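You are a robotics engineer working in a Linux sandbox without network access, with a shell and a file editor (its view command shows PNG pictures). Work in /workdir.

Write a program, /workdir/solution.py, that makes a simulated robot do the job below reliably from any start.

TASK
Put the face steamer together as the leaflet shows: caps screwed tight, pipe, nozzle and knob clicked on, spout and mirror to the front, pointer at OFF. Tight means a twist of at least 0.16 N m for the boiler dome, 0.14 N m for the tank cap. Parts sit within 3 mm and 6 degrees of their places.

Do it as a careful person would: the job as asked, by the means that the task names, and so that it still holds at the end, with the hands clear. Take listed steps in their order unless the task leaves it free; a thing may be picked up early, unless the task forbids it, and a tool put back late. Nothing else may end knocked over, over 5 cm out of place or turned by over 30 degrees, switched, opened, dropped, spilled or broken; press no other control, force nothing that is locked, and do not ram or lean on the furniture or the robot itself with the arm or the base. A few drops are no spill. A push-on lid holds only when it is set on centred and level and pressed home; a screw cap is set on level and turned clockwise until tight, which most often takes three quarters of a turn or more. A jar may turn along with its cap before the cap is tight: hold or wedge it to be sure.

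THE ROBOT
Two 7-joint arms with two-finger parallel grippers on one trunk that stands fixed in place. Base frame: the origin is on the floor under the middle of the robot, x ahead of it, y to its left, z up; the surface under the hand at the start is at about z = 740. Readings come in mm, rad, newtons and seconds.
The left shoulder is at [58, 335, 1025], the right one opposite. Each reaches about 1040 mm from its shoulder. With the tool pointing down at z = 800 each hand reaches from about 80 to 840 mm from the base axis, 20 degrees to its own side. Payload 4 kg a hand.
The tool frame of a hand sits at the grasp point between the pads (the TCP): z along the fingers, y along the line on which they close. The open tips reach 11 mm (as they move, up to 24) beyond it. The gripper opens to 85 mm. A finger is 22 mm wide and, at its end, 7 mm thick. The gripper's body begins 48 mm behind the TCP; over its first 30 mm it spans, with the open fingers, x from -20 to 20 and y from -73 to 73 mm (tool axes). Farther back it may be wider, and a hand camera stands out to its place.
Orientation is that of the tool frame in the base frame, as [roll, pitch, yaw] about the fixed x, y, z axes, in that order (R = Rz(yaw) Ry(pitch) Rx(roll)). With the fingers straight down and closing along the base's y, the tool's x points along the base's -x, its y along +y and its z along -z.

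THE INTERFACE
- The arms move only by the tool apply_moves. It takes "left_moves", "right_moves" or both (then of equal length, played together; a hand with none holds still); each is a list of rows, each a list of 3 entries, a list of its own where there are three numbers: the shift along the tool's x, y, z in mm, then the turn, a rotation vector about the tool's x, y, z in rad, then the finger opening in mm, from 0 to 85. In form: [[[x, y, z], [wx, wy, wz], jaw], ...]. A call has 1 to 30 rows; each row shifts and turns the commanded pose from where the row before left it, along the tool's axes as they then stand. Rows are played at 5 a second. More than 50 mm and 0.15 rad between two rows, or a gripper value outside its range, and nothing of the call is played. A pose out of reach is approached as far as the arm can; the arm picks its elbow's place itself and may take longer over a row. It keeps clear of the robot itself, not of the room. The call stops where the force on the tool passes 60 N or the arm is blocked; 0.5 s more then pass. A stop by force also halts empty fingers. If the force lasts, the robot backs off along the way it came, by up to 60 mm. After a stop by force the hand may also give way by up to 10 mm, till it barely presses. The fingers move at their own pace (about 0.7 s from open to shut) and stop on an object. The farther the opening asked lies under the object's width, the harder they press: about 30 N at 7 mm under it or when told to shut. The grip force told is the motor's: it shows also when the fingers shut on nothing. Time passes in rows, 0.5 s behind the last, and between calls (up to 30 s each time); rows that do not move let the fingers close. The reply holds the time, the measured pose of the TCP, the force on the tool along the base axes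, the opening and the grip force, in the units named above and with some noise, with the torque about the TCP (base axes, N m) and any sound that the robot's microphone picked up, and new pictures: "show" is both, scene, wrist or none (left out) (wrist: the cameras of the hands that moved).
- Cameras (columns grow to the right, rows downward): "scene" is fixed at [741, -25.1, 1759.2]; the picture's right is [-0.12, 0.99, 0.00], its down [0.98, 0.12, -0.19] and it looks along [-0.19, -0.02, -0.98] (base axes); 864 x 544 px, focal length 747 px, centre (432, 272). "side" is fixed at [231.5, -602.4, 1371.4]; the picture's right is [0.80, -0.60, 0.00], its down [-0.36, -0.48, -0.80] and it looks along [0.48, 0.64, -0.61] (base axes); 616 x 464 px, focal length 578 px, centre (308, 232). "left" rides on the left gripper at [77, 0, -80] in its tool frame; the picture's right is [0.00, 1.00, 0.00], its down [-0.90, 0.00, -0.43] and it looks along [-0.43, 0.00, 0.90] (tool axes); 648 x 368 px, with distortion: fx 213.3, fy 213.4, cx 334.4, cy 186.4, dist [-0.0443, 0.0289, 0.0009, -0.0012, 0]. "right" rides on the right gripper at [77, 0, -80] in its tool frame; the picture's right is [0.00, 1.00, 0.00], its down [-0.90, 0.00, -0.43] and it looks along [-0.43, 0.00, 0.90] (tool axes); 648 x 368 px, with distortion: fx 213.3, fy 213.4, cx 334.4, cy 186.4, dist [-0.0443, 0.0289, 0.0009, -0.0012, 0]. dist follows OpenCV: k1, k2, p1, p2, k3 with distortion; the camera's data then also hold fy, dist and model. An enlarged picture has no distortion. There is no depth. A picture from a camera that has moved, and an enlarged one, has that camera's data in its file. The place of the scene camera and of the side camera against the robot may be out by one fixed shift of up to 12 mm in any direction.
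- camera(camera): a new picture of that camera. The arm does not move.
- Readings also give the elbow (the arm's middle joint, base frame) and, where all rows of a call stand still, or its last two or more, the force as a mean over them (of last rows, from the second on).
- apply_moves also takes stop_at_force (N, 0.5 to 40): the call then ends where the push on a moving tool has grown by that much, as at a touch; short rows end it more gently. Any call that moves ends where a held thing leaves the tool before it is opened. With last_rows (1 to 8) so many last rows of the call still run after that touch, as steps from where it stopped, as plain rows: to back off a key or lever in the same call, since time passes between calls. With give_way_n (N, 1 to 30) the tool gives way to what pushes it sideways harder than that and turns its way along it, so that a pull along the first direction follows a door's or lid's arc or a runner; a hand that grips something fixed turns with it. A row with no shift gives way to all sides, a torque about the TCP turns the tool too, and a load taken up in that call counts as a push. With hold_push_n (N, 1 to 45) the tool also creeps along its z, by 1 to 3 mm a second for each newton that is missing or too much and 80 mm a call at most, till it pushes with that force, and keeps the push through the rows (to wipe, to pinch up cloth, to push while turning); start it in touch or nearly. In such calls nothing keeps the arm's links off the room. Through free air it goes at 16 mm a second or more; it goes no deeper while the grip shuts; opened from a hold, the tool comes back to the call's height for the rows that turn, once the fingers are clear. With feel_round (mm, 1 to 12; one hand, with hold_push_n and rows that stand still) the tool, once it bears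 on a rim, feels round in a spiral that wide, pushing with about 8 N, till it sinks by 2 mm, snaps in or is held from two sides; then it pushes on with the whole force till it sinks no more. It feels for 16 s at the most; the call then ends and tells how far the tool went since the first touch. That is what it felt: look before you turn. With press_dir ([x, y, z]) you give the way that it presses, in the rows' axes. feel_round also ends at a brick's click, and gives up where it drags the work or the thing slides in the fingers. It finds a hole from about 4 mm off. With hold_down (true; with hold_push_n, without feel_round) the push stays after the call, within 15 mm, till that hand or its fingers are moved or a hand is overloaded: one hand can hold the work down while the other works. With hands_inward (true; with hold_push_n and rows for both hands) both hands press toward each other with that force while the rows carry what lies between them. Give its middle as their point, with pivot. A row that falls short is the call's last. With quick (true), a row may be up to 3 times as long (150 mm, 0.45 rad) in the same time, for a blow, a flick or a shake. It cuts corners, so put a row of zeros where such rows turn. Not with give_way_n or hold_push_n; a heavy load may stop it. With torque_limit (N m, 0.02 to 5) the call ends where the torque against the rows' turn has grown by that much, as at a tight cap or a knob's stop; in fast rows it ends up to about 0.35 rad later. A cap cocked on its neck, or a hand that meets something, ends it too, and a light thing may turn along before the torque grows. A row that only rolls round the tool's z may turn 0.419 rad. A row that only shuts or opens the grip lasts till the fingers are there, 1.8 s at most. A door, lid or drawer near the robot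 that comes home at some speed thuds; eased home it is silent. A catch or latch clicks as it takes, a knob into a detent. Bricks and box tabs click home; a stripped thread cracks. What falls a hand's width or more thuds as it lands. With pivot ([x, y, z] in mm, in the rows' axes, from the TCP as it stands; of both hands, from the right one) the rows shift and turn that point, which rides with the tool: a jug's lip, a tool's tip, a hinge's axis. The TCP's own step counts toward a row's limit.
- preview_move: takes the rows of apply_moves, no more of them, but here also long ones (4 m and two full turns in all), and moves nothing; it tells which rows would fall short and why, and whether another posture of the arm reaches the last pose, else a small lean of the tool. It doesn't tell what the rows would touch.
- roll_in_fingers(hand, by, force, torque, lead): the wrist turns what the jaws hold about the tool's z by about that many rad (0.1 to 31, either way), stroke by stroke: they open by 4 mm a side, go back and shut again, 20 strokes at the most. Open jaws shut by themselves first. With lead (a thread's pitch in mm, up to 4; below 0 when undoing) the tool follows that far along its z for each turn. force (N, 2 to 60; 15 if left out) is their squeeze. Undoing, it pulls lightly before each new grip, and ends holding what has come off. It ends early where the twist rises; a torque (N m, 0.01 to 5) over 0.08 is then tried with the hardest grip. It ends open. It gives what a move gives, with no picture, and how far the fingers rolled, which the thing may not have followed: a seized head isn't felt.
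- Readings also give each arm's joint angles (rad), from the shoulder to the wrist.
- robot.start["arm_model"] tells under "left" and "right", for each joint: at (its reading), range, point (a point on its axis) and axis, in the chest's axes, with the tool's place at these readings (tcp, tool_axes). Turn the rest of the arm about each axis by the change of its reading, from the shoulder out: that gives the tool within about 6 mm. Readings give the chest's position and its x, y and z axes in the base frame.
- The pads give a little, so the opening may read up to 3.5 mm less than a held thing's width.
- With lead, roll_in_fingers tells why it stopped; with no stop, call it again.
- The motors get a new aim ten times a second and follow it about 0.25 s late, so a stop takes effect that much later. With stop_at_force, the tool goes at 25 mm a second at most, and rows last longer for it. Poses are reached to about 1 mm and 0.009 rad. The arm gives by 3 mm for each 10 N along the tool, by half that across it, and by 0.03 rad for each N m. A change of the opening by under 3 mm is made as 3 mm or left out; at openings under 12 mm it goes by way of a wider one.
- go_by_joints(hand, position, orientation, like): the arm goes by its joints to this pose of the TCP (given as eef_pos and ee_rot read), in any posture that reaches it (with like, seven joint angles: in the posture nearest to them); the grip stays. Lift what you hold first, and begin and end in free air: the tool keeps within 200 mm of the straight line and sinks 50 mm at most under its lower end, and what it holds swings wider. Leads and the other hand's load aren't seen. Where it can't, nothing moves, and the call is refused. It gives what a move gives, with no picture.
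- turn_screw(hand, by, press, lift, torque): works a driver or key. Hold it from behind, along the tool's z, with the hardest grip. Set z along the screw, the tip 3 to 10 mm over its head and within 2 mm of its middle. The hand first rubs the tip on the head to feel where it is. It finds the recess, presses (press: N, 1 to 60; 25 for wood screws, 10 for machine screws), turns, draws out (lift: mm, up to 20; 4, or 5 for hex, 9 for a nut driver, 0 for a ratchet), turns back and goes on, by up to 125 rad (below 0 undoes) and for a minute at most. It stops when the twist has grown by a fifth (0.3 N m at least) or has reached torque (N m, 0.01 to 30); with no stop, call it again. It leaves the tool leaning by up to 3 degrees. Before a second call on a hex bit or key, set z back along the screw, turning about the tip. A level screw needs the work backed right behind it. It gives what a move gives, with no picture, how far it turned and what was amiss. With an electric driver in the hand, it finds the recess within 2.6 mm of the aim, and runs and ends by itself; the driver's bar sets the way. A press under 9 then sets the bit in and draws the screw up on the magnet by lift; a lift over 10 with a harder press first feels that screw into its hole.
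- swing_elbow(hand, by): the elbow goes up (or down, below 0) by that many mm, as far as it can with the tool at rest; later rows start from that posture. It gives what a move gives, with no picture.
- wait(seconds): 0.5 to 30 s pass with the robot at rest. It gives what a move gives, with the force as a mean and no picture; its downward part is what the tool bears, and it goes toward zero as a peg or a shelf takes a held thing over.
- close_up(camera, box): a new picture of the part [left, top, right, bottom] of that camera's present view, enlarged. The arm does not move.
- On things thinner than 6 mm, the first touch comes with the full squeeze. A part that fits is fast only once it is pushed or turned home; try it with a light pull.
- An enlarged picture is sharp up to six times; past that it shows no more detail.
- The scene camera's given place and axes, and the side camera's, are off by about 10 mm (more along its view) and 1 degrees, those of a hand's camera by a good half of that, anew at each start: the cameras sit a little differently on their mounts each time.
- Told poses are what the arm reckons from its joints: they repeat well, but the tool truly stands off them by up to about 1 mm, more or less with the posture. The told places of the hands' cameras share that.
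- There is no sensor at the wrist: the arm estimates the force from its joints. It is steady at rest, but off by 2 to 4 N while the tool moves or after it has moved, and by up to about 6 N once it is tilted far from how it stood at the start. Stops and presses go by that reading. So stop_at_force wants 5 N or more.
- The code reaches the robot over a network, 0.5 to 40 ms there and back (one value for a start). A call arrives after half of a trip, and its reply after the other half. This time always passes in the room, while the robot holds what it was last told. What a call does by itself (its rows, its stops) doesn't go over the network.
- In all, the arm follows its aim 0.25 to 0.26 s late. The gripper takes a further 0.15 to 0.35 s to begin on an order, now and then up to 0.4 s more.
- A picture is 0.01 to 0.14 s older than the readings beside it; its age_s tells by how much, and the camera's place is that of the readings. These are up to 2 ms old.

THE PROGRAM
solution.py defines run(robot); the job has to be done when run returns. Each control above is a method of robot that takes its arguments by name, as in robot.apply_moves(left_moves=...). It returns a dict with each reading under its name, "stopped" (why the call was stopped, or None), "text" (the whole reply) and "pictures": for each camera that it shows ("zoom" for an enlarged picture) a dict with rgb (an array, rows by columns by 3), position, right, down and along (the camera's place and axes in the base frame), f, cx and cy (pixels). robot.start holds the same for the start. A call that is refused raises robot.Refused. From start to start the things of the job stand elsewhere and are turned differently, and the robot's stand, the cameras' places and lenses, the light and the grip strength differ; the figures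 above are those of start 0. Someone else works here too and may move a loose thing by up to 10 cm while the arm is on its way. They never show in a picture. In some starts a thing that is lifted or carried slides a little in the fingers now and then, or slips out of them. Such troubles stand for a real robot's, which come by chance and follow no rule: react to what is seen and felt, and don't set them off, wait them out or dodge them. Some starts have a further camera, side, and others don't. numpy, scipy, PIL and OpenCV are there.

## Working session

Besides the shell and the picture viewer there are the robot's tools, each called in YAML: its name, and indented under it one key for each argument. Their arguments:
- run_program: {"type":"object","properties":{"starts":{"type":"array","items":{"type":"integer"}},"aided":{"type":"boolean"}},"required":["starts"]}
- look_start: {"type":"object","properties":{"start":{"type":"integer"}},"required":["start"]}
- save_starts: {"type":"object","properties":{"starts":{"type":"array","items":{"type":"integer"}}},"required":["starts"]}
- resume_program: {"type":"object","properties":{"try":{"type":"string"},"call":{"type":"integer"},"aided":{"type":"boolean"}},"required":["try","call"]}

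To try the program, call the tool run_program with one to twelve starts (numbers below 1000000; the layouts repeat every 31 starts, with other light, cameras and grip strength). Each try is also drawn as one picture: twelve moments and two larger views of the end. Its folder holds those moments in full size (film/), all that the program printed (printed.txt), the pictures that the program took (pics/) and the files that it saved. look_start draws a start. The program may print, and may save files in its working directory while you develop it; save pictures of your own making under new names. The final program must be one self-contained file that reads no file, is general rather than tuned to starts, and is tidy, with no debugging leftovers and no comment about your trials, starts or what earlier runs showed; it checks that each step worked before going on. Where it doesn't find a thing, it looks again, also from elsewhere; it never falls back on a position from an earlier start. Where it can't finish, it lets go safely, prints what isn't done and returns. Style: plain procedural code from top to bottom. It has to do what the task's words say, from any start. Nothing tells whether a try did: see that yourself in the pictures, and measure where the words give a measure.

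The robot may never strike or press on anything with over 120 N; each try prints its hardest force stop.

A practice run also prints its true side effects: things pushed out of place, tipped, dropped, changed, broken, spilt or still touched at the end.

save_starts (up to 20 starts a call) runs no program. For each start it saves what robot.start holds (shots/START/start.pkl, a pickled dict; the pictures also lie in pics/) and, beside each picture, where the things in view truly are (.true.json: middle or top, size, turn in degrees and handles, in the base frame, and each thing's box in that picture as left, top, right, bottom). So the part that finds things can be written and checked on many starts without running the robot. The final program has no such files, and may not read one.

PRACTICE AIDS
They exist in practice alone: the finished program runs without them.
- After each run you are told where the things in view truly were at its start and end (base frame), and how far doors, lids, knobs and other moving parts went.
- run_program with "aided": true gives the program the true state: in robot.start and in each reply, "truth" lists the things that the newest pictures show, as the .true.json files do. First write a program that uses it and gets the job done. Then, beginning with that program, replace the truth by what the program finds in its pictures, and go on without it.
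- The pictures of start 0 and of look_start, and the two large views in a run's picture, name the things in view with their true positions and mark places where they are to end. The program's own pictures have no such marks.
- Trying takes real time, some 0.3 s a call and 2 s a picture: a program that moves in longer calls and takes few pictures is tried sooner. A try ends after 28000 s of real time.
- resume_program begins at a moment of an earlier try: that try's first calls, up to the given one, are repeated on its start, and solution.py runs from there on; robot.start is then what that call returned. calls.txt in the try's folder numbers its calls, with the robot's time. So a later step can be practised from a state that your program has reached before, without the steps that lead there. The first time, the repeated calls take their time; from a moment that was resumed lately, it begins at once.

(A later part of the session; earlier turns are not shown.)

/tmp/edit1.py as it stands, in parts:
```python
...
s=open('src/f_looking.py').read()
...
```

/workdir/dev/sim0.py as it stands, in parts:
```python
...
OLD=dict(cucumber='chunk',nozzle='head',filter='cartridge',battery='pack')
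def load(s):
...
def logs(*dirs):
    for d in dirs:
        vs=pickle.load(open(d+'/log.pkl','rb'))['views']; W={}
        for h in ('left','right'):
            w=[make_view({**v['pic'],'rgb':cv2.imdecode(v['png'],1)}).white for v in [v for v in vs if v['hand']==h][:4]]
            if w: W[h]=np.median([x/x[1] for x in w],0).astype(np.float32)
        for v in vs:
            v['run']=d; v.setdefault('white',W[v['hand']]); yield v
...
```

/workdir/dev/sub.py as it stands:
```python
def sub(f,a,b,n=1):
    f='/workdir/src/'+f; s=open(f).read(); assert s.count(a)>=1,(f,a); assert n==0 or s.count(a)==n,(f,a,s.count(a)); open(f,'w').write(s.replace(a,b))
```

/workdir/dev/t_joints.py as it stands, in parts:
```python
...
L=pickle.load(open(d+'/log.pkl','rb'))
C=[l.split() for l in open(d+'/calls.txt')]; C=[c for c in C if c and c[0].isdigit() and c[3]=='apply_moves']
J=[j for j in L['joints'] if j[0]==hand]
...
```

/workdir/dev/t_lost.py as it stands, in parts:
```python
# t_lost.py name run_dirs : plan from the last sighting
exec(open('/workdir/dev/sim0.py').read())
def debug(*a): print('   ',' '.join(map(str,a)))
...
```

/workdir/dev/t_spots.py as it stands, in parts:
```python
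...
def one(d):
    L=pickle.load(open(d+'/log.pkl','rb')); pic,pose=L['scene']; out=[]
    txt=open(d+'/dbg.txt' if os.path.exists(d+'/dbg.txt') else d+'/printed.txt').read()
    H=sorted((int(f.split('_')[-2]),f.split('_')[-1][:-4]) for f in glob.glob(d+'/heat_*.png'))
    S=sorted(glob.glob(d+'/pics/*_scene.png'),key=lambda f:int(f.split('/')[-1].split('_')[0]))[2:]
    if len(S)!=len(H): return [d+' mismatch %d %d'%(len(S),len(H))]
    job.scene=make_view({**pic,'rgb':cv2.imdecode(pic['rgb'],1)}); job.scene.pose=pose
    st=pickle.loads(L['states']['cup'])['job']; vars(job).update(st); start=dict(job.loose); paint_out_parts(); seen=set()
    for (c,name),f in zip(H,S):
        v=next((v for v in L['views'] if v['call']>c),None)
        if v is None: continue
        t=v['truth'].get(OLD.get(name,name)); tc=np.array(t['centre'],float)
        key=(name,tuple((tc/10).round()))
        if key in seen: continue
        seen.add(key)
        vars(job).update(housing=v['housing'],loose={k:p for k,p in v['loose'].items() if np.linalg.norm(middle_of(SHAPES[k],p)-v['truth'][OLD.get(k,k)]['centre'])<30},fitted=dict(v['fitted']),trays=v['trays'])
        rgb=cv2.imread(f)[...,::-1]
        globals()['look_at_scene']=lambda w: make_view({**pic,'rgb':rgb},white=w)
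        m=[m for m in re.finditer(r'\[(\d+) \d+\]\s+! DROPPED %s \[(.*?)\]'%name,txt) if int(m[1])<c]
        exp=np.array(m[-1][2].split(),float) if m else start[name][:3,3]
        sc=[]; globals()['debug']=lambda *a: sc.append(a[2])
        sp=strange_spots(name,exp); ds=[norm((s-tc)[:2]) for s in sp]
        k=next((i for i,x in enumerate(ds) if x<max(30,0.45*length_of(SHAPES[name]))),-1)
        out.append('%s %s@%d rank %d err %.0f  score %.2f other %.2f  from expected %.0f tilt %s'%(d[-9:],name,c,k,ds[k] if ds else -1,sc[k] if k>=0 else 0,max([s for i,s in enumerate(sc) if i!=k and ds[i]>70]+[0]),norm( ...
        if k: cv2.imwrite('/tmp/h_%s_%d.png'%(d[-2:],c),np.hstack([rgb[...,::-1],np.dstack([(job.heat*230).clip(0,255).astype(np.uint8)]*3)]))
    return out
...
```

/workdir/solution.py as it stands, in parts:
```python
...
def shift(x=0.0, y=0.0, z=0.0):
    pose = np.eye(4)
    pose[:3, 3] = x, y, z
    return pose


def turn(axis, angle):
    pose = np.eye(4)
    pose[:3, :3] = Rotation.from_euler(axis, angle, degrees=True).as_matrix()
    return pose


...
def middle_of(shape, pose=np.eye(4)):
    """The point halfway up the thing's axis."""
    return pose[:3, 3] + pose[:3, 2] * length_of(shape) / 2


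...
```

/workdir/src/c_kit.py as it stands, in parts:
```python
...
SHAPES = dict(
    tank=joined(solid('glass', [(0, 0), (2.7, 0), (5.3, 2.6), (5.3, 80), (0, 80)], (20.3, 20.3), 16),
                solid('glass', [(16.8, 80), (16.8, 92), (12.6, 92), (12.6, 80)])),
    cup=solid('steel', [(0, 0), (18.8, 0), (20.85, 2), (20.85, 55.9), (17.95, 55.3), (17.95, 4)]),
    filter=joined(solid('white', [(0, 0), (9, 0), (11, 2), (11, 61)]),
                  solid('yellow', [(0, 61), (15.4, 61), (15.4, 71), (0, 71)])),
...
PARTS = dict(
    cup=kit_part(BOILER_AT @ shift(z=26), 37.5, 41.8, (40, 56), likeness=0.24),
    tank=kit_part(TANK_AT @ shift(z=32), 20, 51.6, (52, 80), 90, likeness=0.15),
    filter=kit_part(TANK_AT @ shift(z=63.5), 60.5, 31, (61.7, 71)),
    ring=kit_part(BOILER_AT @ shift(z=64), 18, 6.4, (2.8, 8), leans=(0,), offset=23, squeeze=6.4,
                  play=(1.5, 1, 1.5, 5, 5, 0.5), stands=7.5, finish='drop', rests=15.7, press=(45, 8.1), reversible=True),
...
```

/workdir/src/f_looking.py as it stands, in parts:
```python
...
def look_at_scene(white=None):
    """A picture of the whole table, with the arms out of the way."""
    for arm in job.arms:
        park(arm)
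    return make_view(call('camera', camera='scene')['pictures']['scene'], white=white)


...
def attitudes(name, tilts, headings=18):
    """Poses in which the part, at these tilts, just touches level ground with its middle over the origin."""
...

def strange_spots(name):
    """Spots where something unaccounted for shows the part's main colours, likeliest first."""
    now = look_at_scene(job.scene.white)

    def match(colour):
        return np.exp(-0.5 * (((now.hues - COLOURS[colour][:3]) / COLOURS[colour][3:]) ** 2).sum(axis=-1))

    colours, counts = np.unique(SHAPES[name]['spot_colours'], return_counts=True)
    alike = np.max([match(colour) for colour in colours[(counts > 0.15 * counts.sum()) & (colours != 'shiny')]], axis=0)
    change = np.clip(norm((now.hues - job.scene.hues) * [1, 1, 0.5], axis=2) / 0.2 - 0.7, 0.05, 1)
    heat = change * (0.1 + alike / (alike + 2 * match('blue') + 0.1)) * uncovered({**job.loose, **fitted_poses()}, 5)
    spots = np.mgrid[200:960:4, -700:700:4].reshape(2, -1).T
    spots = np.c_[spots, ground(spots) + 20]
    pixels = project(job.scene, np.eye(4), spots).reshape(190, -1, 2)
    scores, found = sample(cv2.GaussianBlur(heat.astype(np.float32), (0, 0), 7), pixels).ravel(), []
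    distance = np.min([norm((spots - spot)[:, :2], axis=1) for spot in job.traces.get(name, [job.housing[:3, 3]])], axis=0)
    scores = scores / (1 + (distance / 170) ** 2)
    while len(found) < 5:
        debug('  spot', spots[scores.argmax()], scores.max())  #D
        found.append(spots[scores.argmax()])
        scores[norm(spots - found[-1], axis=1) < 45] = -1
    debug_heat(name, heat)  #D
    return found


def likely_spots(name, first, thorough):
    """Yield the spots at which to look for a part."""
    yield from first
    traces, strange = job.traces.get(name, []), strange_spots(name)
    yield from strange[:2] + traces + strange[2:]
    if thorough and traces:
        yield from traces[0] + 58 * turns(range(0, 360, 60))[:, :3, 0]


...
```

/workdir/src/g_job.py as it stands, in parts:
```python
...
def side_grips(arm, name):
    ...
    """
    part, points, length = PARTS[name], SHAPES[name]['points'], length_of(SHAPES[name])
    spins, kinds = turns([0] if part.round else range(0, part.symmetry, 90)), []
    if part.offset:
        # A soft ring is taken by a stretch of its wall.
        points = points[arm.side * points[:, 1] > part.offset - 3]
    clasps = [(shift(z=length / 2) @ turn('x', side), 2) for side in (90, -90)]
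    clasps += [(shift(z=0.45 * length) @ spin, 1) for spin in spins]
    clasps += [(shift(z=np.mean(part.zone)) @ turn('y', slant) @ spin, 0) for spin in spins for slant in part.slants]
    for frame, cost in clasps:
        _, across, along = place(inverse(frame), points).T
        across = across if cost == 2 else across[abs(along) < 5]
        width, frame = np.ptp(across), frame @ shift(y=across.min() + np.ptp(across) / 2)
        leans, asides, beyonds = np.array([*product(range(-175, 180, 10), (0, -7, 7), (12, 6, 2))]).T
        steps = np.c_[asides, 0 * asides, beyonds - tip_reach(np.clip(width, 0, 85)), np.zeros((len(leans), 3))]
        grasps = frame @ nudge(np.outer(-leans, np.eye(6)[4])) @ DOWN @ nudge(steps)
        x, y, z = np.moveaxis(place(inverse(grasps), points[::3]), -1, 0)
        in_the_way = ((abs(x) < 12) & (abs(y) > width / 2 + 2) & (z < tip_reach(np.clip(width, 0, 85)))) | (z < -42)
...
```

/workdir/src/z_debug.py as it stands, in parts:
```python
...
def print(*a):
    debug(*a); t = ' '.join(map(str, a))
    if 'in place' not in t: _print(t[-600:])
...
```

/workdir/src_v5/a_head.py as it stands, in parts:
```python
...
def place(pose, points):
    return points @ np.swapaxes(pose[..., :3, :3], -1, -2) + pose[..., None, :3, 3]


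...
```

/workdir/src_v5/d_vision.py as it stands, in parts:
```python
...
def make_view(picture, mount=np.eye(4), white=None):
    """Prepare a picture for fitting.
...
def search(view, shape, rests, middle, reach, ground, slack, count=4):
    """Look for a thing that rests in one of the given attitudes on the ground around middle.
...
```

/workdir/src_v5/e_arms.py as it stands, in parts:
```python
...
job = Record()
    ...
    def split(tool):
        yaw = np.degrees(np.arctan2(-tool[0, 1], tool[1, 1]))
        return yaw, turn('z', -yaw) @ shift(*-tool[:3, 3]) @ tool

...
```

```bash
cd /workdir; cat > dev/t_scene.py <<'EOF'
# t_scene.py name run_dirs : shape search for a lost part in the scene picture
exec(open('/workdir/dev/sim0.py').read())
import re,os
name=sys.argv[1]
for d in sys.argv[2:]:
    hs=sorted(glob.glob(d+'/heat_*_%s.png'%name),key=lambda f:int(f.split('heat_')[1].split('_')[0]))
    if not hs or not os.path.exists(d+'/log.pkl'): continue
    L=pickle.load(open(d+'/log.pkl','rb')); n=int(hs[0].split('heat_')[1].split('_')[0])
    pics=sorted(glob.glob(d+'/pics/*_scene.png'))
    txt=open(d+'/calls.txt').read()
    # the k-th scene call gives the k-th picture
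    allh=sorted(int(f.split('heat_')[1].split('_')[0]) for f in glob.glob(d+'/heat_*.png'))
    f=pics[len(pics)-len(allh)+allh.index(n)]
    pic=json.load(open(f[:-4]+'.json')); pic['rgb']=cv2.imread(f)[...,::-1].copy()
    vs=[v for v in L['views'] if v['call']>n]
    v=vs[0]; vars(job).update(housing=v['housing'],loose=dict(v['loose']),fitted=dict(v['fitted']),trays=v['trays']); job.loose.pop(name,None)
    first=make_view({**L['scene'][0],'rgb':cv2.imdecode(L['scene'][0]['rgb'],1)})
    now=make_view(pic,white=first.white); now.pose=L['scene'][1]
    ts=[w['truth'].get(OLD.get(name,name)) for w in vs[:3]]
    t0=time.time()
    found=search(now,SHAPES[name],attitudes(name,PARTS[name].lies,24),np.array([600,0]),480,ground,(4,5,6),6)
    print(d[-12:],f[-13:],'true',ts[-1] and (ts[-1]['centre'],ts[-1]['tilt']),'%.0fs'%(time.time()-t0))
    p=SHAPES[name]['points']; c=lambda P: place(P,((p.min(0)+p.max(0))/2)[None])[0]
    print('    ',' '.join('%.2f %s'%(s,c(P).round()) for s,P in found),flush=True)
EOF
export OMP_NUM_THREADS=1; (python3 dev/t_scene.py mirror runs/024_start{193,188,191,192,197,199,200} > /tmp/a.txt 2>&1 &  python3 dev/t_scene.py mirror runs/022_start{155,156,157,158,159,160,161} > /tmp/b.txt 2>&1; wait); cat /tmp/a.txt /tmp/b.txt
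```

```text
024_start193 476_scene.png true ([787.0, -10.0, 745.0], 90) 22s
     0.17 [840.  49. 744.] 0.15 [817.  77. 745.] 0.14 [660.   7. 797.] 0.13 [694. -17. 798.] 0.13 [766.  36. 744.] 0.10 [631.  52. 796.]
024_start188 423_scene.png true ([724.0, -211.0, 771.0], 88) 21s
     0.54 [ 727. -218.  773.] 0.45 [ 726. -217.  773.] 0.28 [561. -55. 745.] 0.27 [ 748. -121.  772.] 0.24 [561. -42. 798.] 0.21 [650. -64. 745.]
024_start191 505_scene.png true ([785.0, 99.0, 759.0], 79) 17s
     0.35 [781.  99. 766.] 0.23 [673. 179. 745.] 0.21 [730. 211. 747.] 0.21 [762. 187. 745.] 0.18 [731.  67. 745.] 0.18 [693. 206. 748.]
024_start192 434_scene.png true ([710.0, -110.0, 751.0], 95) 21s
     0.20 [580. -30. 796.] 0.19 [672. -50. 745.] 0.18 [646. -24. 797.] 0.18 [660. -53. 796.] 0.18 [ 590. -478.  769.] 0.16 [572. -91. 796.]
024_start197 545_scene.png true ([835.0, -297.0, 748.0], 87) 21s
     0.32 [ 840. -299.  743.] 0.30 [ 850. -204.  743.] 0.27 [ 880. -227.  744.] 0.24 [ 797. -275.  748.] 0.24 [ 803. -217.  749.] 0.22 [ 874. -284.  743.]
024_start199 759_scene.png true ([919.0, -349.0, 745.0], 90) 18s
     0.36 [ 913. -352.  743.] 0.31 [ 898. -257.  744.] 0.26 [ 894. -343.  768.] 0.23 [725. -14. 744.] 0.20 [663. -13. 797.] 0.15 [ 916. -351.  746.]
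024_start200 518_scene.png true ([765.0, -316.0, 760.0], 100) 20s
     0.36 [ 769. -320.  748.] 0.26 [ 761. -317.  774.] 0.25 [ 789. -334.  742.] 0.21 [ 806. -240.  743.] 0.18 [743.  27. 745.] 0.18 [676.  13. 795.]
022_start155 431_scene.png true ([801.0, -298.0, 745.0], 90) 25s
     0.29 [ 805. -299.  745.] 0.25 [623. -81. 796.] 0.21 [ 841. -252.  745.] 0.20 [ 779. -206.  744.] 0.19 [628. -90. 744.] 0.17 [ 707. -103.  745.]
022_start156 402_scene.png true ([718.0, -227.0, 821.0], 3) 21s
     0.22 [ 718. -309.  769.] 0.20 [ 654. -449.  744.] 0.18 [689.  75. 796.] 0.16 [ 682. -428.  771.] 0.15 [ 667. -460.  745.] 0.12 [ 653. -424.  769.]
022_start157 437_scene.png true ([716.0, -176.0, 749.0], 90) 20s
     0.19 [ 761. -128.  745.] 0.18 [711. -79. 745.] 0.18 [ 733. -171.  749.] 0.17 [ 670. -106.  749.] 0.17 [ 666. -140.  749.] 0.16 [745. -92. 749.]
022_start158 453_scene.png true ([813.0, -391.0, 751.0], 94) 21s
     0.23 [772. -49. 746.] 0.21 [ 706. -107.  769.] 0.19 [ 716. -115.  744.] 0.18 [686. -87. 821.] 0.09 [596.  13. 819.] 0.08 [601. -16. 819.]
022_start159 455_scene.png true ([761.0, -310.0, 763.0], 79) 21s
     0.39 [ 759. -312.  772.] 0.24 [ 759. -313.  771.] 0.22 [720. -29. 769.] 0.20 [663.  86. 744.] 0.20 [725. -21. 744.] 0.17 [643.  57. 799.]
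022_start160 430_scene.png true ([777.0, -69.0, 763.0], 83) 18s
     0.40 [775. -72. 766.] 0.26 [784.  23. 771.] 0.22 [674. 175. 746.] 0.18 [722.  59. 745.] 0.16 [659.  45. 798.] 0.13 [710.  45. 797.]
022_start161 487_scene.png true ([723.0, -326.0, 821.0], 3) 20s
     0.35 [ 713. -315.  774.] 0.28 [ 719. -411.  769.] 0.13 [599. -17. 794.] 0.12 [ 560. -100.  796.] 0.12 [652. -44. 797.] 0.08 [ 760. -302.  748.]
```

```bash
cd /workdir; cp -r src src_v6; python3 - <<'EOF'
exec(open('dev/sub.py').read())
sub('f_looking.py','''def strange_spots(name):
    """Spots where something unaccounted for shows the part's main colours, likeliest first."""
    now = look_at_scene(job.scene.white)

    def match''','''def strange_spots(name, now):
    """Spots where a new scene picture shows something unaccounted for in the part's main colours, likeliest first."""
    def match''')
sub('f_looking.py','''    traces, strange = job.traces.get(name, []), strange_spots(name)
    yield from strange[:2] + traces + strange[2:]
''','''    shape, now = SHAPES[name], look_at_scene(job.scene.white)
    now.pose = job.scene.pose
    if thorough:
        sightings = search(now, shape, attitudes(name, PARTS[name].lies, 24), job.housing[:2, 3], 480, ground, (4, 5, 6), 5)
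        yield from (middle_of(shape, pose) for _, pose in sightings)
    traces, strange = job.traces.get(name, []), strange_spots(name, now)
    yield from strange[:2] + traces + strange[2:]
''')
sub('g_job.py','''    clasps += [(shift(z=np.mean(part.zone)) @ turn('y', slant) @ spin, 0) for spin in spins for slant in part.slants]
''','''    clasps += [(shift(z=np.mean(part.zone)) @ turn('y', slant) @ spin, abs(slant) / 20)
               for spin in spins for slant in part.slants]
''')
EOF
python3 dev/build.py; grep -n "cost == 2" src/g_job.py; python3 -c "import ast;ast.parse(open('solution.py').read())"; tail -5 solution.py
```

```text
1794 lines
44:        across = across if cost == 2 else across[abs(along) < 5]
        robot.start['pictures'] = {h: robot.camera(camera=h)['pictures'][h] for h in ('left', 'right')}
    if 'arm_model' not in robot.start: robot.start['arm_model'] = ARM_MODEL
    try: _run(robot)
    except Exception:
        print(traceback.format_exc()); debug_end()
```

run_program:
  starts: [217,218,219,220,221,222,223,224,225,226,227,228]

```text
start 217: the program ran to its end; ended at 886 s after 469 calls; force stops 0; side effects: none; picture: runs/025_start217/film.png
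truly, at the start (base frame, mm): steamer housing middle [642.0, 15.0, 772.0], turned -91.0 degrees; boiler cup middle [521.0, 212.0, 772.0], turned -88.0 degrees; sealing ring middle [711.0, 345.0, 755.0], turned -88.0 degrees; herb basket middle [716.0, 220.0, 759.0], turned -88.0 degrees; cucumber chunk middle [668.0, 278.0, 764.0], turned -88.0 degrees; water tank middle [520.0, -301.0, 790.0], turned -91.0 degrees; filter cartridge middle [622.0, -183.0, 779.0], turned -91.0 degrees; battery pack middle [620.0, -303.0, 772.0], turned -91.0 degrees; scent vial middle [571.0, -242.0, 768.0], turned -91.0 degrees; stem mirror middle [716.0, -309.0, 821.0], turned -91.0 degrees; boiler dome middle [521.0, 337.0, 783.0], turned -88.0 degrees; steam pipe middle [616.0, 211.0, 771.0], turned -88.0 degrees; nozzle head middle [618.0, 347.0, 769.0], turned -123.0 degrees; tank cap middle [522.0, -181.0, 758.0], turned -91.0 degrees; timer knob middle [717.0, -179.0, 753.0], turned -41.0 degrees; blue tank tray middle [616.0, -243.0, 752.0], turned -91.0 degrees
truly, at the end (base frame, mm): steamer housing middle [642.0, 15.0, 772.0], turned -91.0 degrees; boiler cup middle [658.0, 66.0, 794.0], turned -114.0 degrees; sealing ring middle [657.0, 66.0, 808.0], turned -113.0 degrees; herb basket middle [658.0, 66.0, 817.0], turned -99.0 degrees; cucumber chunk middle [657.0, 66.0, 826.0], turned -109.0 degrees; water tank middle [662.0, -41.0, 818.0], turned -2.0 degrees; filter cartridge middle [661.0, -42.0, 839.0], turned -83.0 degrees; battery pack middle [594.0, -44.0, 794.0], turned -91.0 degrees; scent vial middle [595.0, 17.0, 796.0], turned -62.0 degrees; stem mirror middle [704.0, 11.0, 849.0], turned -91.0 degrees; boiler dome middle [658.0, 67.0, 832.0],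 turned 91.0 degrees; steam pipe middle [658.0, 67.0, 882.0], turned -99.0 degrees; nozzle head middle [648.0, 67.0, 920.0], turned -92.0 degrees; tank cap middle [662.0, -41.0, 866.0], turned 63.0 degrees; timer knob middle [593.0, 74.0, 801.0], turned -92.0 degrees; blue boiler tray middle [619.0, 276.0, 746.0], turned -88.0 degrees

start 218: the program ran to its end; ended at 784 s after 440 calls; force stops 0; side effects: none; picture: runs/025_start218/film.png
truly, at the start (base frame, mm): steamer housing middle [644.0, 99.0, 772.0], turned -103.0 degrees; boiler cup middle [524.0, 302.0, 772.0], turned -92.0 degrees; sealing ring middle [723.0, 422.0, 755.0], turned -92.0 degrees; herb basket middle [719.0, 297.0, 759.0], turned -92.0 degrees; cucumber chunk middle [676.0, 358.0, 764.0], turned -92.0 degrees; water tank middle [519.0, -233.0, 790.0], turned -91.0 degrees; filter cartridge middle [621.0, -115.0, 779.0], turned -91.0 degrees; battery pack middle [619.0, -235.0, 772.0], turned -91.0 degrees; scent vial middle [570.0, -174.0, 768.0], turned -91.0 degrees; stem mirror middle [716.0, -241.0, 821.0], turned -91.0 degrees; boiler dome middle [533.0, 427.0, 783.0], turned -92.0 degrees; steam pipe middle [619.0, 294.0, 771.0], turned -92.0 degrees; nozzle head middle [630.0, 430.0, 769.0], turned -127.0 degrees; tank cap middle [521.0, -113.0, 758.0], turned -91.0 degrees; timer knob middle [716.0, -111.0, 753.0], turned -41.0 degrees; blue tank tray middle [615.0, -175.0, 752.0], turned -91.0 degrees
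truly, at the end (base frame, mm): steamer housing middle [644.0, 98.0, 772.0], turned -103.0 degrees; boiler cup middle [671.0, 145.0, 794.0], turned -105.0 degrees; sealing ring middle [670.0, 145.0, 808.0], turned -112.0 degrees; herb basket middle [670.0, 144.0, 817.0], turned -105.0 degrees; cucumber chunk middle [670.0, 144.0, 826.0], turned -104.0 degrees; water tank middle [652.0, 39.0, 818.0], turned -14.0 degrees; filter cartridge middle [652.0, 40.0, 839.0], turned -85.0 degrees; battery pack middle [585.0, 50.0, 794.0], turned -103.0 degrees; scent vial middle [599.0, 108.0, 796.0], turned -75.0 degrees; stem mirror middle [701.0, 82.0, 849.0], turned -103.0 degrees; boiler dome middle [670.0, 145.0, 832.0], turned 86.0 degrees; steam pipe middle [670.0, 145.0, 882.0], turned -105.0 degrees; nozzle head middle [661.0, 147.0, 920.0], turned -103.0 degrees; tank cap middle [652.0, 39.0, 866.0], turned 135.0 degrees; timer knob middle [608.0, 166.0, 801.0], turned -102.0 degrees; towel middle [622.0, -488.0, 761.0], its own corners [[533.0, -457.0, 743.0], [656.0, -532.0, 743.0], [766.0, -508.0, 743.0], [540.0, -420.0, 743.0]], 26% lying open

start 219: the program ran to its end; ended at 731 s after 412 calls; force stops 0; side effects: none; picture: runs/025_start219/film.png
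truly, at the start (base frame, mm): steamer housing middle [593.0, 50.0, 772.0], turned -92.0 degrees; boiler cup middle [515.0, 267.0, 772.0], turned -92.0 degrees; sealing ring middle [715.0, 383.0, 755.0], turned -92.0 degrees; herb basket middle [710.0, 258.0, 759.0], turned -92.0 degrees; cucumber chunk middle [667.0, 320.0, 764.0], turned -92.0 degrees; water tank middle [511.0, -258.0, 790.0], turned -90.0 degrees; filter cartridge middle [611.0, -138.0, 779.0], turned -90.0 degrees; battery pack middle [611.0, -258.0, 772.0], turned -90.0 degrees; scent vial middle [561.0, -198.0, 768.0], turned -90.0 degrees; stem mirror middle [708.0, -263.0, 821.0], turned -90.0 degrees; boiler dome middle [525.0, 391.0, 783.0], turned -92.0 degrees; steam pipe middle [610.0, 258.0, 771.0], turned -92.0 degrees; nozzle head middle [622.0, 393.0, 769.0], turned -127.0 degrees; tank cap middle [511.0, -138.0, 758.0], turned -90.0 degrees; timer knob middle [706.0, -133.0, 753.0], turned -40.0 degrees; blue boiler tray middle [617.0, 322.0, 746.0], turned -92.0 degrees
truly, at the end (base frame, mm): steamer housing middle [589.0, 51.0, 772.0], turned -96.0 degrees; boiler cup middle [610.0, 101.0, 794.0], turned -109.0 degrees; sealing ring middle [610.0, 101.0, 808.0], turned -127.0 degrees; herb basket middle [609.0, 100.0, 817.0], turned -119.0 degrees; cucumber chunk middle [610.0, 101.0, 826.0], turned -115.0 degrees; water tank middle [605.0, -6.0, 818.0], turned -97.0 degrees; filter cartridge middle [605.0, -5.0, 839.0], turned -88.0 degrees; battery pack middle [537.0, -3.0, 794.0], turned -96.0 degrees; scent vial middle [544.0, 56.0, 796.0], turned -67.0 degrees; stem mirror middle [652.0, 42.0, 849.0], turned -96.0 degrees; boiler dome middle [610.0, 101.0, 832.0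], turned 71.0 degrees; steam pipe middle [610.0, 101.0, 882.0], turned -99.0 degrees; nozzle head middle [600.0, 102.0, 920.0], turned -96.0 degrees; tank cap middle [605.0, -6.0, 866.0], turned 62.0 degrees; timer knob middle [546.0, 115.0, 801.0], turned -97.0 degrees; blue boiler tray middle [617.0, 322.0, 746.0], turned -92.0 degrees

start 220: the program ran to its end; ended at 730 s after 433 calls; force stops 0; side effects: none; picture: runs/025_start220/film.png
truly, at the start (base frame, mm): steamer housing middle [680.0, 0.0, 772.0], turned -76.0 degrees; boiler cup middle [562.0, 215.0, 772.0], turned -89.0 degrees; sealing ring middle [754.0, 345.0, 755.0], turned -89.0 degrees; herb basket middle [757.0, 220.0, 759.0], turned -89.0 degrees; cucumber chunk middle [710.0, 279.0, 764.0], turned -89.0 degrees; water tank middle [555.0, -328.0, 790.0], turned -97.0 degrees; filter cartridge middle [670.0, -222.0, 779.0], turned -97.0 degrees; battery pack middle [655.0, -341.0, 772.0], turned -97.0 degrees; scent vial middle [613.0, -275.0, 768.0], turned -97.0 degrees; stem mirror middle [750.0, -358.0, 821.0], turned -97.0 degrees; boiler dome middle [564.0, 340.0, 783.0], turned -89.0 degrees; steam pipe middle [657.0, 213.0, 771.0], turned -89.0 degrees; nozzle head middle [661.0, 348.0, 769.0], turned -124.0 degrees; tank cap middle [571.0, -209.0, 758.0], turned -97.0 degrees; timer knob middle [765.0, -229.0, 753.0], turned -47.0 degrees; blue boiler tray middle [661.0, 278.0, 746.0], turned -89.0 degrees
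truly, at the end (base frame, mm): steamer housing middle [677.0, 0.0, 772.0], turned -81.0 degrees; boiler cup middle [684.0, 53.0, 794.0], turned -109.0 degrees; sealing ring middle [684.0, 53.0, 808.0], turned -135.0 degrees; herb basket middle [684.0, 53.0, 817.0], turned -98.0 degrees; cucumber chunk middle [683.0, 54.0, 826.0], turned -109.0 degrees; water tank middle [708.0, -51.0, 818.0], turned 8.0 degrees; filter cartridge middle [708.0, -50.0, 839.0], turned -91.0 degrees; battery pack middle [642.0, -66.0, 794.0], turned -80.0 degrees; scent vial middle [632.0, -7.0, 796.0], turned -47.0 degrees; stem mirror middle [735.0, 7.0, 849.0], turned -80.0 degrees; boiler dome middle [684.0, 54.0, 832.0], turned 83.0 degrees; steam pipe middle [684.0, 54.0, 882.0], turned -99.0 degrees; nozzle head middle [674.0, 52.0, 921.0], turned -81.0 degrees; tank cap middle [708.0, -51.0, 866.0], turned 112.0 degrees; timer knob middle [618.0, 49.0, 801.0], turned -81.0 degrees; blue tank tray middle [658.0, -282.0, 752.0], turned -98.0 degrees

start 221: the program ran to its end; ended at 692 s after 378 calls; force stops 0; side effects: none; picture: runs/025_start221/film.png
truly, at the start (base frame, mm): steamer housing middle [645.0, -48.0, 772.0], turned -81.0 degrees; boiler cup middle [568.0, 150.0, 772.0], turned -91.0 degrees; sealing ring middle [765.0, 272.0, 755.0], turned -91.0 degrees; herb basket middle [763.0, 147.0, 759.0], turned -91.0 degrees; cucumber chunk middle [719.0, 208.0, 764.0], turned -91.0 degrees; water tank middle [569.0, -386.0, 790.0], turned -92.0 degrees; filter cartridge middle [672.0, -269.0, 779.0], turned -92.0 degrees; battery pack middle [669.0, -389.0, 772.0], turned -92.0 degrees; scent vial middle [620.0, -328.0, 768.0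], turned -92.0 degrees; stem mirror middle [765.0, -397.0, 821.0], turned -92.0 degrees; boiler dome middle [575.0, 275.0, 783.0], turned -91.0 degrees; steam pipe middle [663.0, 144.0, 771.0], turned -91.0 degrees; nozzle head middle [672.0, 279.0, 769.0], turned -126.0 degrees; tank cap middle [572.0, -266.0, 758.0], turned -92.0 degrees; timer knob middle [767.0, -267.0, 753.0], turned -42.0 degrees; blue tank tray middle [665.0, -329.0, 752.0], turned -92.0 degrees
truly, at the end (base frame, mm): steamer housing middle [645.0, -46.0, 772.0], turned -84.0 degrees; boiler cup middle [654.0, 7.0, 794.0], turned -105.0 degrees; sealing ring middle [654.0, 8.0, 808.0], turned -120.0 degrees; herb basket middle [653.0, 7.0, 817.0], turned -115.0 degrees; cucumber chunk middle [654.0, 6.0, 826.0], turned -116.0 degrees; water tank middle [672.0, -98.0, 818.0], turned -85.0 degrees; filter cartridge middle [672.0, -97.0, 839.0], turned -87.0 degrees; battery pack middle [605.0, -110.0, 794.0], turned -84.0 degrees; scent vial middle [599.0, -51.0, 796.0], turned -46.0 degrees; stem mirror middle [706.0, -42.0, 849.0], turned -84.0 degrees; boiler dome middle [654.0, 8.0, 832.0], turned 75.0 degrees; steam pipe middle [654.0, 8.0, 882.0], turned -105.0 degrees; nozzle head middle [645.0, 7.0, 921.0], turned -85.0 degrees; tank cap middle [672.0, -98.0, 866.0], turned 43.0 degrees; timer knob middle [589.0, 7.0, 801.0], turned -84.0 degrees; blue tank tray middle [666.0, -331.0, 752.0], turned -92.0 degrees

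start 222: the program ran to its end; ended at 787 s after 431 calls; force stops 0; side effects: none; picture: runs/025_start222/film.png
truly, at the start (base frame, mm): steamer housing middle [647.0, 48.0, 772.0], turned -82.0 degrees; boiler cup middle [567.0, 250.0, 772.0], turned -90.0 degrees; sealing ring middle [762.0, 375.0, 755.0], turned -90.0 degrees; herb basket middle [762.0, 250.0, 759.0], turned -90.0 degrees; cucumber chunk middle [717.0, 310.0, 764.0], turned -90.0 degrees; water tank middle [569.0, -282.0, 790.0], turned -97.0 degrees; filter cartridge middle [683.0, -174.0, 779.0], turned -97.0 degrees; battery pack middle [669.0, -294.0, 772.0], turned -97.0 degrees; scent vial middle [626.0, -228.0, 768.0], turned -97.0 degrees; stem mirror middle [764.0, -310.0, 821.0], turned -97.0 degrees; boiler dome middle [572.0, 375.0, 783.0], turned -90.0 degrees; steam pipe middle [662.0, 245.0, 771.0], turned -90.0 degrees; nozzle head middle [669.0, 381.0, 769.0], turned -125.0 degrees; tank cap middle [583.0, -163.0, 758.0], turned -97.0 degrees; timer knob middle [778.0, -181.0, 753.0], turned -47.0 degrees; blue boiler tray middle [667.0, 310.0, 746.0], turned -90.0 degrees
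truly, at the end (base frame, mm): steamer housing middle [654.0, 53.0, 772.0], turned -89.0 degrees; boiler cup middle [667.0, 105.0, 794.0], turned -108.0 degrees; sealing ring middle [667.0, 105.0, 808.0], turned -142.0 degrees; herb basket middle [667.0, 105.0, 817.0], turned -108.0 degrees; cucumber chunk middle [666.0, 104.0, 826.0], turned -145.0 degrees; water tank middle [677.0, -2.0, 818.0], turned -89.0 degrees; filter cartridge middle [678.0, -1.0, 839.0], turned -85.0 degrees; battery pack middle [610.0, -9.0, 794.0], turned -89.0 degrees; scent vial middle [608.0, 51.0, 796.0], turned -65.0 degrees; stem mirror middle [714.0, 52.0, 849.0], turned -87.0 degrees; boiler dome middle [667.0, 105.0, 832.0], turned 65.0 degrees; steam pipe middle [667.0, 105.0, 882.0], turned -98.0 degrees; nozzle head middle [657.0, 105.0, 920.0], turned -89.0 degrees; tank cap middle [677.0, -2.0, 866.0], turned 94.0 degrees; timer knob middle [602.0, 109.0, 801.0], turned -90.0 degrees; blue boiler tray middle [667.0, 310.0, 746.0], turned -90.0 degrees

start 223: the program ran to its end; ended at 721 s after 409 calls; force stops 0; side effects: none; picture: runs/025_start223/film.png
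truly, at the start (base frame, mm): steamer housing middle [590.0, -12.0, 772.0], turned -90.0 degrees; boiler cup middle [525.0, 193.0, 772.0], turned -93.0 degrees; sealing ring middle [726.0, 309.0, 755.0], turned -93.0 degrees; herb basket middle [720.0, 184.0, 759.0], turned -93.0 degrees; cucumber chunk middle [678.0, 246.0, 764.0], turned -93.0 degrees; water tank middle [527.0, -343.0, 790.0], turned -84.0 degrees; filter cartridge middle [614.0, -213.0, 779.0], turned -84.0 degrees; battery pack middle [626.0, -333.0, 772.0], turned -84.0 degrees; scent vial middle [570.0, -278.0, 768.0], turned -84.0 degrees; stem mirror middle [723.0, -328.0, 821.0], turned -84.0 degrees; boiler dome middle [536.0, 318.0, 783.0], turned -93.0 degrees; steam pipe middle [620.0, 184.0, 771.0], turned -93.0 degrees; nozzle head middle [633.0, 319.0, 769.0], turned -128.0 degrees; tank cap middle [514.0, -223.0, 758.0], turned -84.0 degrees; timer knob middle [708.0, -199.0, 753.0], turned -34.0 degrees; blue tank tray middle [615.0, -273.0, 752.0], turned -84.0 degrees
truly, at the end (base frame, mm): steamer housing middle [584.0, -10.0, 772.0], turned -98.0 degrees; boiler cup middle [605.0, 39.0, 794.0], turned -123.0 degrees; sealing ring middle [606.0, 39.0, 808.0], turned -121.0 degrees; herb basket middle [605.0, 39.0, 817.0], turned -120.0 degrees; cucumber chunk middle [604.0, 39.0, 826.0], turned -120.0 degrees; water tank middle [599.0, -68.0, 818.0], turned -8.0 degrees; filter cartridge middle [599.0, -67.0, 839.0], turned -80.0 degrees; battery pack middle [531.0, -63.0, 794.0], turned 82.0 degrees; scent vial middle [538.0, -4.0, 796.0], turned -52.0 degrees; stem mirror middle [643.0, -20.0, 849.0], turned -98.0 degrees; boiler dome middle [605.0, 40.0, 832.0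], turned 70.0 degrees; steam pipe middle [605.0, 40.0, 882.0], turned -110.0 degrees; nozzle head middle [596.0, 41.0, 921.0], turned -98.0 degrees; tank cap middle [599.0, -68.0, 866.0], turned 78.0 degrees; timer knob middle [542.0, 54.0, 801.0], turned -97.0 degrees; blue tank tray middle [615.0, -273.0, 752.0], turned -84.0 degrees

start 224: the program ran to its end; ended at 744 s after 425 calls; force stops 0; side effects: none; picture: runs/025_start224/film.png
truly, at the start (base frame, mm): steamer housing middle [663.0, 1.0, 772.0], turned -102.0 degrees; boiler cup middle [570.0, 203.0, 772.0], turned -86.0 degrees; sealing ring middle [755.0, 342.0, 755.0], turned -86.0 degrees; herb basket middle [764.0, 217.0, 759.0], turned -86.0 degrees; cucumber chunk middle [715.0, 274.0, 764.0], turned -86.0 degrees; water tank middle [539.0, -325.0, 790.0], turned -101.0 degrees; filter cartridge middle [661.0, -227.0, 779.0], turned -101.0 degrees; battery pack middle [637.0, -345.0, 772.0], turned -101.0 degrees; scent vial middle [600.0, -276.0, 768.0], turned -101.0 degrees; stem mirror middle [731.0, -369.0, 821.0], turned -101.0 degrees; boiler dome middle [566.0, 328.0, 783.0], turned -86.0 degrees; steam pipe middle [665.0, 205.0, 771.0], turned -86.0 degrees; nozzle head middle [662.0, 341.0, 769.0], turned -121.0 degrees; tank cap middle [563.0, -208.0, 758.0], turned -101.0 degrees; timer knob middle [755.0, -241.0, 753.0], turned -51.0 degrees; blue boiler tray middle [665.0, 270.0, 746.0], turned -86.0 degrees
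truly, at the end (base frame, mm): steamer housing middle [662.0, 3.0, 772.0], turned -105.0 degrees; boiler cup middle [690.0, 50.0, 794.0], turned -90.0 degrees; sealing ring middle [689.0, 49.0, 808.0], turned -112.0 degrees; herb basket middle [690.0, 50.0, 817.0], turned -89.0 degrees; cucumber chunk middle [690.0, 50.0, 826.0], turned -110.0 degrees; water tank middle [670.0, -56.0, 818.0], turned -15.0 degrees; filter cartridge middle [670.0, -56.0, 839.0], turned -86.0 degrees; battery pack middle [603.0, -44.0, 794.0], turned -105.0 degrees; scent vial middle [618.0, 15.0, 796.0], turned -76.0 degrees; stem mirror middle [720.0, -15.0, 849.0], turned -104.0 degrees; boiler dome middle [690.0, 49.0, 832.0], turned 49.0 degrees; steam pipe middle [690.0, 49.0, 882.0], turned -140.0 degrees; nozzle head middle [681.0, 52.0, 921.0], turned -105.0 degrees; tank cap middle [670.0, -56.0, 866.0], turned 80.0 degrees; timer knob middle [629.0, 72.0, 801.0], turned -106.0 degrees; blue tank tray middle [644.0, -285.0, 752.0], turned -101.0 degrees

start 225: the program ran to its end; ended at 787 s after 440 calls; force stops 0; side effects: none; picture: runs/025_start225/film.png
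truly, at the start (base frame, mm): steamer housing middle [673.0, 54.0, 772.0], turned -95.0 degrees; boiler cup middle [576.0, 255.0, 772.0], turned -92.0 degrees; sealing ring middle [775.0, 374.0, 755.0], turned -92.0 degrees; herb basket middle [771.0, 249.0, 759.0], turned -92.0 degrees; cucumber chunk middle [728.0, 310.0, 764.0], turned -92.0 degrees; water tank middle [579.0, -296.0, 790.0], turned -83.0 degrees; filter cartridge middle [664.0, -165.0, 779.0], turned -83.0 degrees; battery pack middle [678.0, -284.0, 772.0], turned -83.0 degrees; scent vial middle [621.0, -230.0, 768.0], turned -83.0 degrees; stem mirror middle [775.0, -278.0, 821.0], turned -83.0 degrees; boiler dome middle [585.0, 379.0, 783.0], turned -92.0 degrees; steam pipe middle [671.0, 247.0, 771.0], turned -92.0 degrees; nozzle head middle [682.0, 382.0, 769.0], turned -127.0 degrees; tank cap middle [565.0, -177.0, 758.0], turned -83.0 degrees; timer knob middle [758.0, -149.0, 753.0], turned -33.0 degrees; blue boiler tray middle [678.0, 312.0, 746.0], turned -92.0 degrees
truly, at the end (base frame, mm): steamer housing middle [673.0, 54.0, 772.0], turned -95.0 degrees; boiler cup middle [693.0, 105.0, 794.0], turned -97.0 degrees; sealing ring middle [692.0, 104.0, 808.0], turned -125.0 degrees; herb basket middle [693.0, 105.0, 817.0], turned -107.0 degrees; cucumber chunk middle [693.0, 104.0, 826.0], turned -107.0 degrees; water tank middle [690.0, -2.0, 818.0], turned 84.0 degrees; filter cartridge middle [689.0, -3.0, 839.0], turned -78.0 degrees; battery pack middle [622.0, -1.0, 794.0], turned -95.0 degrees; scent vial middle [628.0, 58.0, 796.0], turned -59.0 degrees; stem mirror middle [731.0, 48.0, 849.0], turned -95.0 degrees; boiler dome middle [693.0, 105.0, 832.0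], turned 83.0 degrees; steam pipe middle [693.0, 105.0, 882.0], turned -108.0 degrees; nozzle head middle [683.0, 106.0, 921.0], turned -95.0 degrees; tank cap middle [690.0, -2.0, 866.0], turned 110.0 degrees; timer knob middle [628.0, 117.0, 801.0], turned -95.0 degrees; blue boiler tray middle [678.0, 312.0, 746.0], turned -92.0 degrees

start 226: the program ran to its end; ended at 678 s after 397 calls; force stops 0; side effects: none; picture: runs/025_start226/film.png
truly, at the start (base frame, mm): steamer housing middle [641.0, -6.0, 772.0], turned -83.0 degrees; boiler cup middle [567.0, 200.0, 772.0], turned -90.0 degrees; sealing ring middle [762.0, 325.0, 755.0], turned -90.0 degrees; herb basket middle [762.0, 200.0, 759.0], turned -90.0 degrees; cucumber chunk middle [717.0, 260.0, 764.0], turned -90.0 degrees; water tank middle [565.0, -336.0, 790.0], turned -91.0 degrees; filter cartridge middle [668.0, -219.0, 779.0], turned -91.0 degrees; battery pack middle [665.0, -339.0, 772.0], turned -91.0 degrees; scent vial middle [616.0, -277.0, 768.0], turned -91.0 degrees; stem mirror middle [762.0, -346.0, 821.0], turned -91.0 degrees; boiler dome middle [572.0, 325.0, 783.0], turned -90.0 degrees; steam pipe middle [662.0, 195.0, 771.0], turned -90.0 degrees; nozzle head middle [669.0, 331.0, 769.0], turned -125.0 degrees; tank cap middle [568.0, -216.0, 758.0], turned -91.0 degrees; timer knob middle [763.0, -216.0, 753.0], turned -41.0 degrees; blue boiler tray middle [667.0, 260.0, 746.0], turned -90.0 degrees
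truly, at the end (base frame, mm): steamer housing middle [641.0, -5.0, 772.0], turned -84.0 degrees; boiler cup middle [651.0, 48.0, 794.0], turned -104.0 degrees; sealing ring middle [651.0, 47.0, 808.0], turned -134.0 degrees; herb basket middle [651.0, 47.0, 817.0], turned -104.0 degrees; cucumber chunk middle [652.0, 48.0, 826.0], turned -113.0 degrees; water tank middle [668.0, -58.0, 818.0], turned 5.0 degrees; filter cartridge middle [668.0, -57.0, 839.0], turned -77.0 degrees; battery pack middle [602.0, -69.0, 794.0], turned -84.0 degrees; scent vial middle [596.0, -10.0, 796.0], turned -46.0 degrees; stem mirror middle [703.0, -1.0, 849.0], turned -85.0 degrees; boiler dome middle [651.0, 48.0, 832.0], turned 86.0 degrees; steam pipe middle [651.0, 48.0, 882.0], turned -104.0 degrees; nozzle head middle [641.0, 47.0, 921.0], turned -85.0 degrees; tank cap middle [668.0, -58.0, 866.0], turned 94.0 degrees; timer knob middle [586.0, 48.0, 801.0], turned -84.0 degrees; blue tank tray middle [661.0, -278.0, 752.0], turned -92.0 degrees

start 227: the program ran to its end; ended at 808 s after 417 calls; force stops 0; side effects: none; picture: runs/025_start227/film.png
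truly, at the start (base frame, mm): steamer housing middle [646.0, 47.0, 772.0], turned -100.0 degrees; boiler cup middle [519.0, 263.0, 772.0], turned -83.0 degrees; sealing ring middle [698.0, 410.0, 755.0], turned -83.0 degrees; herb basket middle [712.0, 285.0, 759.0], turned -83.0 degrees; cucumber chunk middle [661.0, 340.0, 764.0], turned -83.0 degrees; water tank middle [499.0, -282.0, 790.0], turned -95.0 degrees; filter cartridge middle [610.0, -172.0, 779.0], turned -95.0 degrees; battery pack middle [599.0, -291.0, 772.0], turned -95.0 degrees; scent vial middle [554.0, -227.0, 768.0], turned -95.0 degrees; stem mirror middle [695.0, -305.0, 821.0], turned -95.0 degrees; boiler dome middle [509.0, 387.0, 783.0], turned -83.0 degrees; steam pipe middle [614.0, 269.0, 771.0], turned -83.0 degrees; nozzle head middle [605.0, 404.0, 769.0], turned -118.0 degrees; tank cap middle [510.0, -163.0, 758.0], turned -95.0 degrees; timer knob middle [705.0, -175.0, 753.0], turned -45.0 degrees; blue tank tray middle [599.0, -231.0, 752.0], turned -95.0 degrees
truly, at the end (base frame, mm): steamer housing middle [646.0, 48.0, 772.0], turned -99.0 degrees; boiler cup middle [670.0, 97.0, 794.0], turned -93.0 degrees; sealing ring middle [669.0, 97.0, 808.0], turned -112.0 degrees; herb basket middle [670.0, 97.0, 817.0], turned -102.0 degrees; cucumber chunk middle [671.0, 97.0, 826.0], turned -103.0 degrees; water tank middle [659.0, -9.0, 818.0], turned -10.0 degrees; filter cartridge middle [659.0, -8.0, 839.0], turned -85.0 degrees; battery pack middle [591.0, -3.0, 794.0], turned -100.0 degrees; scent vial middle [601.0, 56.0, 796.0], turned -75.0 degrees; stem mirror middle [707.0, 36.0, 849.0], turned -99.0 degrees; boiler dome middle [669.0, 97.0, 832.0],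 turned 154.0 degrees; steam pipe middle [669.0, 97.0, 882.0], turned -102.0 degrees; nozzle head middle [660.0, 99.0, 920.0], turned -99.0 degrees; tank cap middle [659.0, -9.0, 866.0], turned 54.0 degrees; timer knob middle [606.0, 114.0, 801.0], turned -99.0 degrees; blue boiler tray middle [611.0, 334.0, 746.0], turned -83.0 degrees

start 228: the program ran to its end; ended at 728 s after 436 calls; force stops 0; side effects: none; picture: runs/025_start228/film.png
truly, at the start (base frame, mm): steamer housing middle [693.0, 13.0, 772.0], turned -90.0 degrees; boiler cup middle [564.0, 208.0, 772.0], turned -93.0 degrees; sealing ring middle [765.0, 322.0, 755.0], turned -93.0 degrees; herb basket middle [759.0, 198.0, 759.0], turned -93.0 degrees; cucumber chunk middle [717.0, 260.0, 764.0], turned -93.0 degrees; water tank middle [562.0, -311.0, 790.0], turned -98.0 degrees; filter cartridge middle [678.0, -206.0, 779.0], turned -98.0 degrees; battery pack middle [661.0, -325.0, 772.0], turned -98.0 degrees; scent vial middle [620.0, -258.0, 768.0], turned -98.0 degrees; stem mirror middle [757.0, -343.0, 821.0], turned -98.0 degrees; boiler dome middle [575.0, 332.0, 783.0], turned -93.0 degrees; steam pipe middle [659.0, 198.0, 771.0], turned -93.0 degrees; nozzle head middle [672.0, 333.0, 769.0], turned -128.0 degrees; tank cap middle [579.0, -192.0, 758.0], turned -98.0 degrees; timer knob middle [772.0, -214.0, 753.0], turned -48.0 degrees; blue tank tray middle [665.0, -265.0, 752.0], turned -98.0 degrees
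truly, at the end (base frame, mm): steamer housing middle [692.0, 14.0, 772.0], turned -90.0 degrees; boiler cup middle [707.0, 66.0, 794.0], turned -102.0 degrees; sealing ring middle [707.0, 67.0, 808.0], turned -109.0 degrees; herb basket middle [707.0, 66.0, 817.0], turned -102.0 degrees; cucumber chunk middle [707.0, 66.0, 826.0], turned -112.0 degrees; water tank middle [715.0, -41.0, 818.0], turned -1.0 degrees; filter cartridge middle [715.0, -41.0, 839.0], turned -78.0 degrees; battery pack middle [647.0, -46.0, 794.0], turned -90.0 degrees; scent vial middle [647.0, 14.0, 796.0], turned -67.0 degrees; stem mirror middle [752.0, 13.0, 849.0], turned -89.0 degrees; boiler dome middle [707.0, 66.0, 832.0], turned 58.0 degrees; steam pipe middle [707.0, 66.0, 882.0], turned -102.0 degrees; nozzle head middle [697.0, 66.0, 920.0], turned -90.0 degrees; tank cap middle [715.0, -41.0, 866.0], turned 122.0 degrees; timer knob middle [642.0, 72.0, 801.0], turned -91.0 degrees; blue tank tray middle [664.0, -268.0, 752.0], turned -99.0 degrees
```

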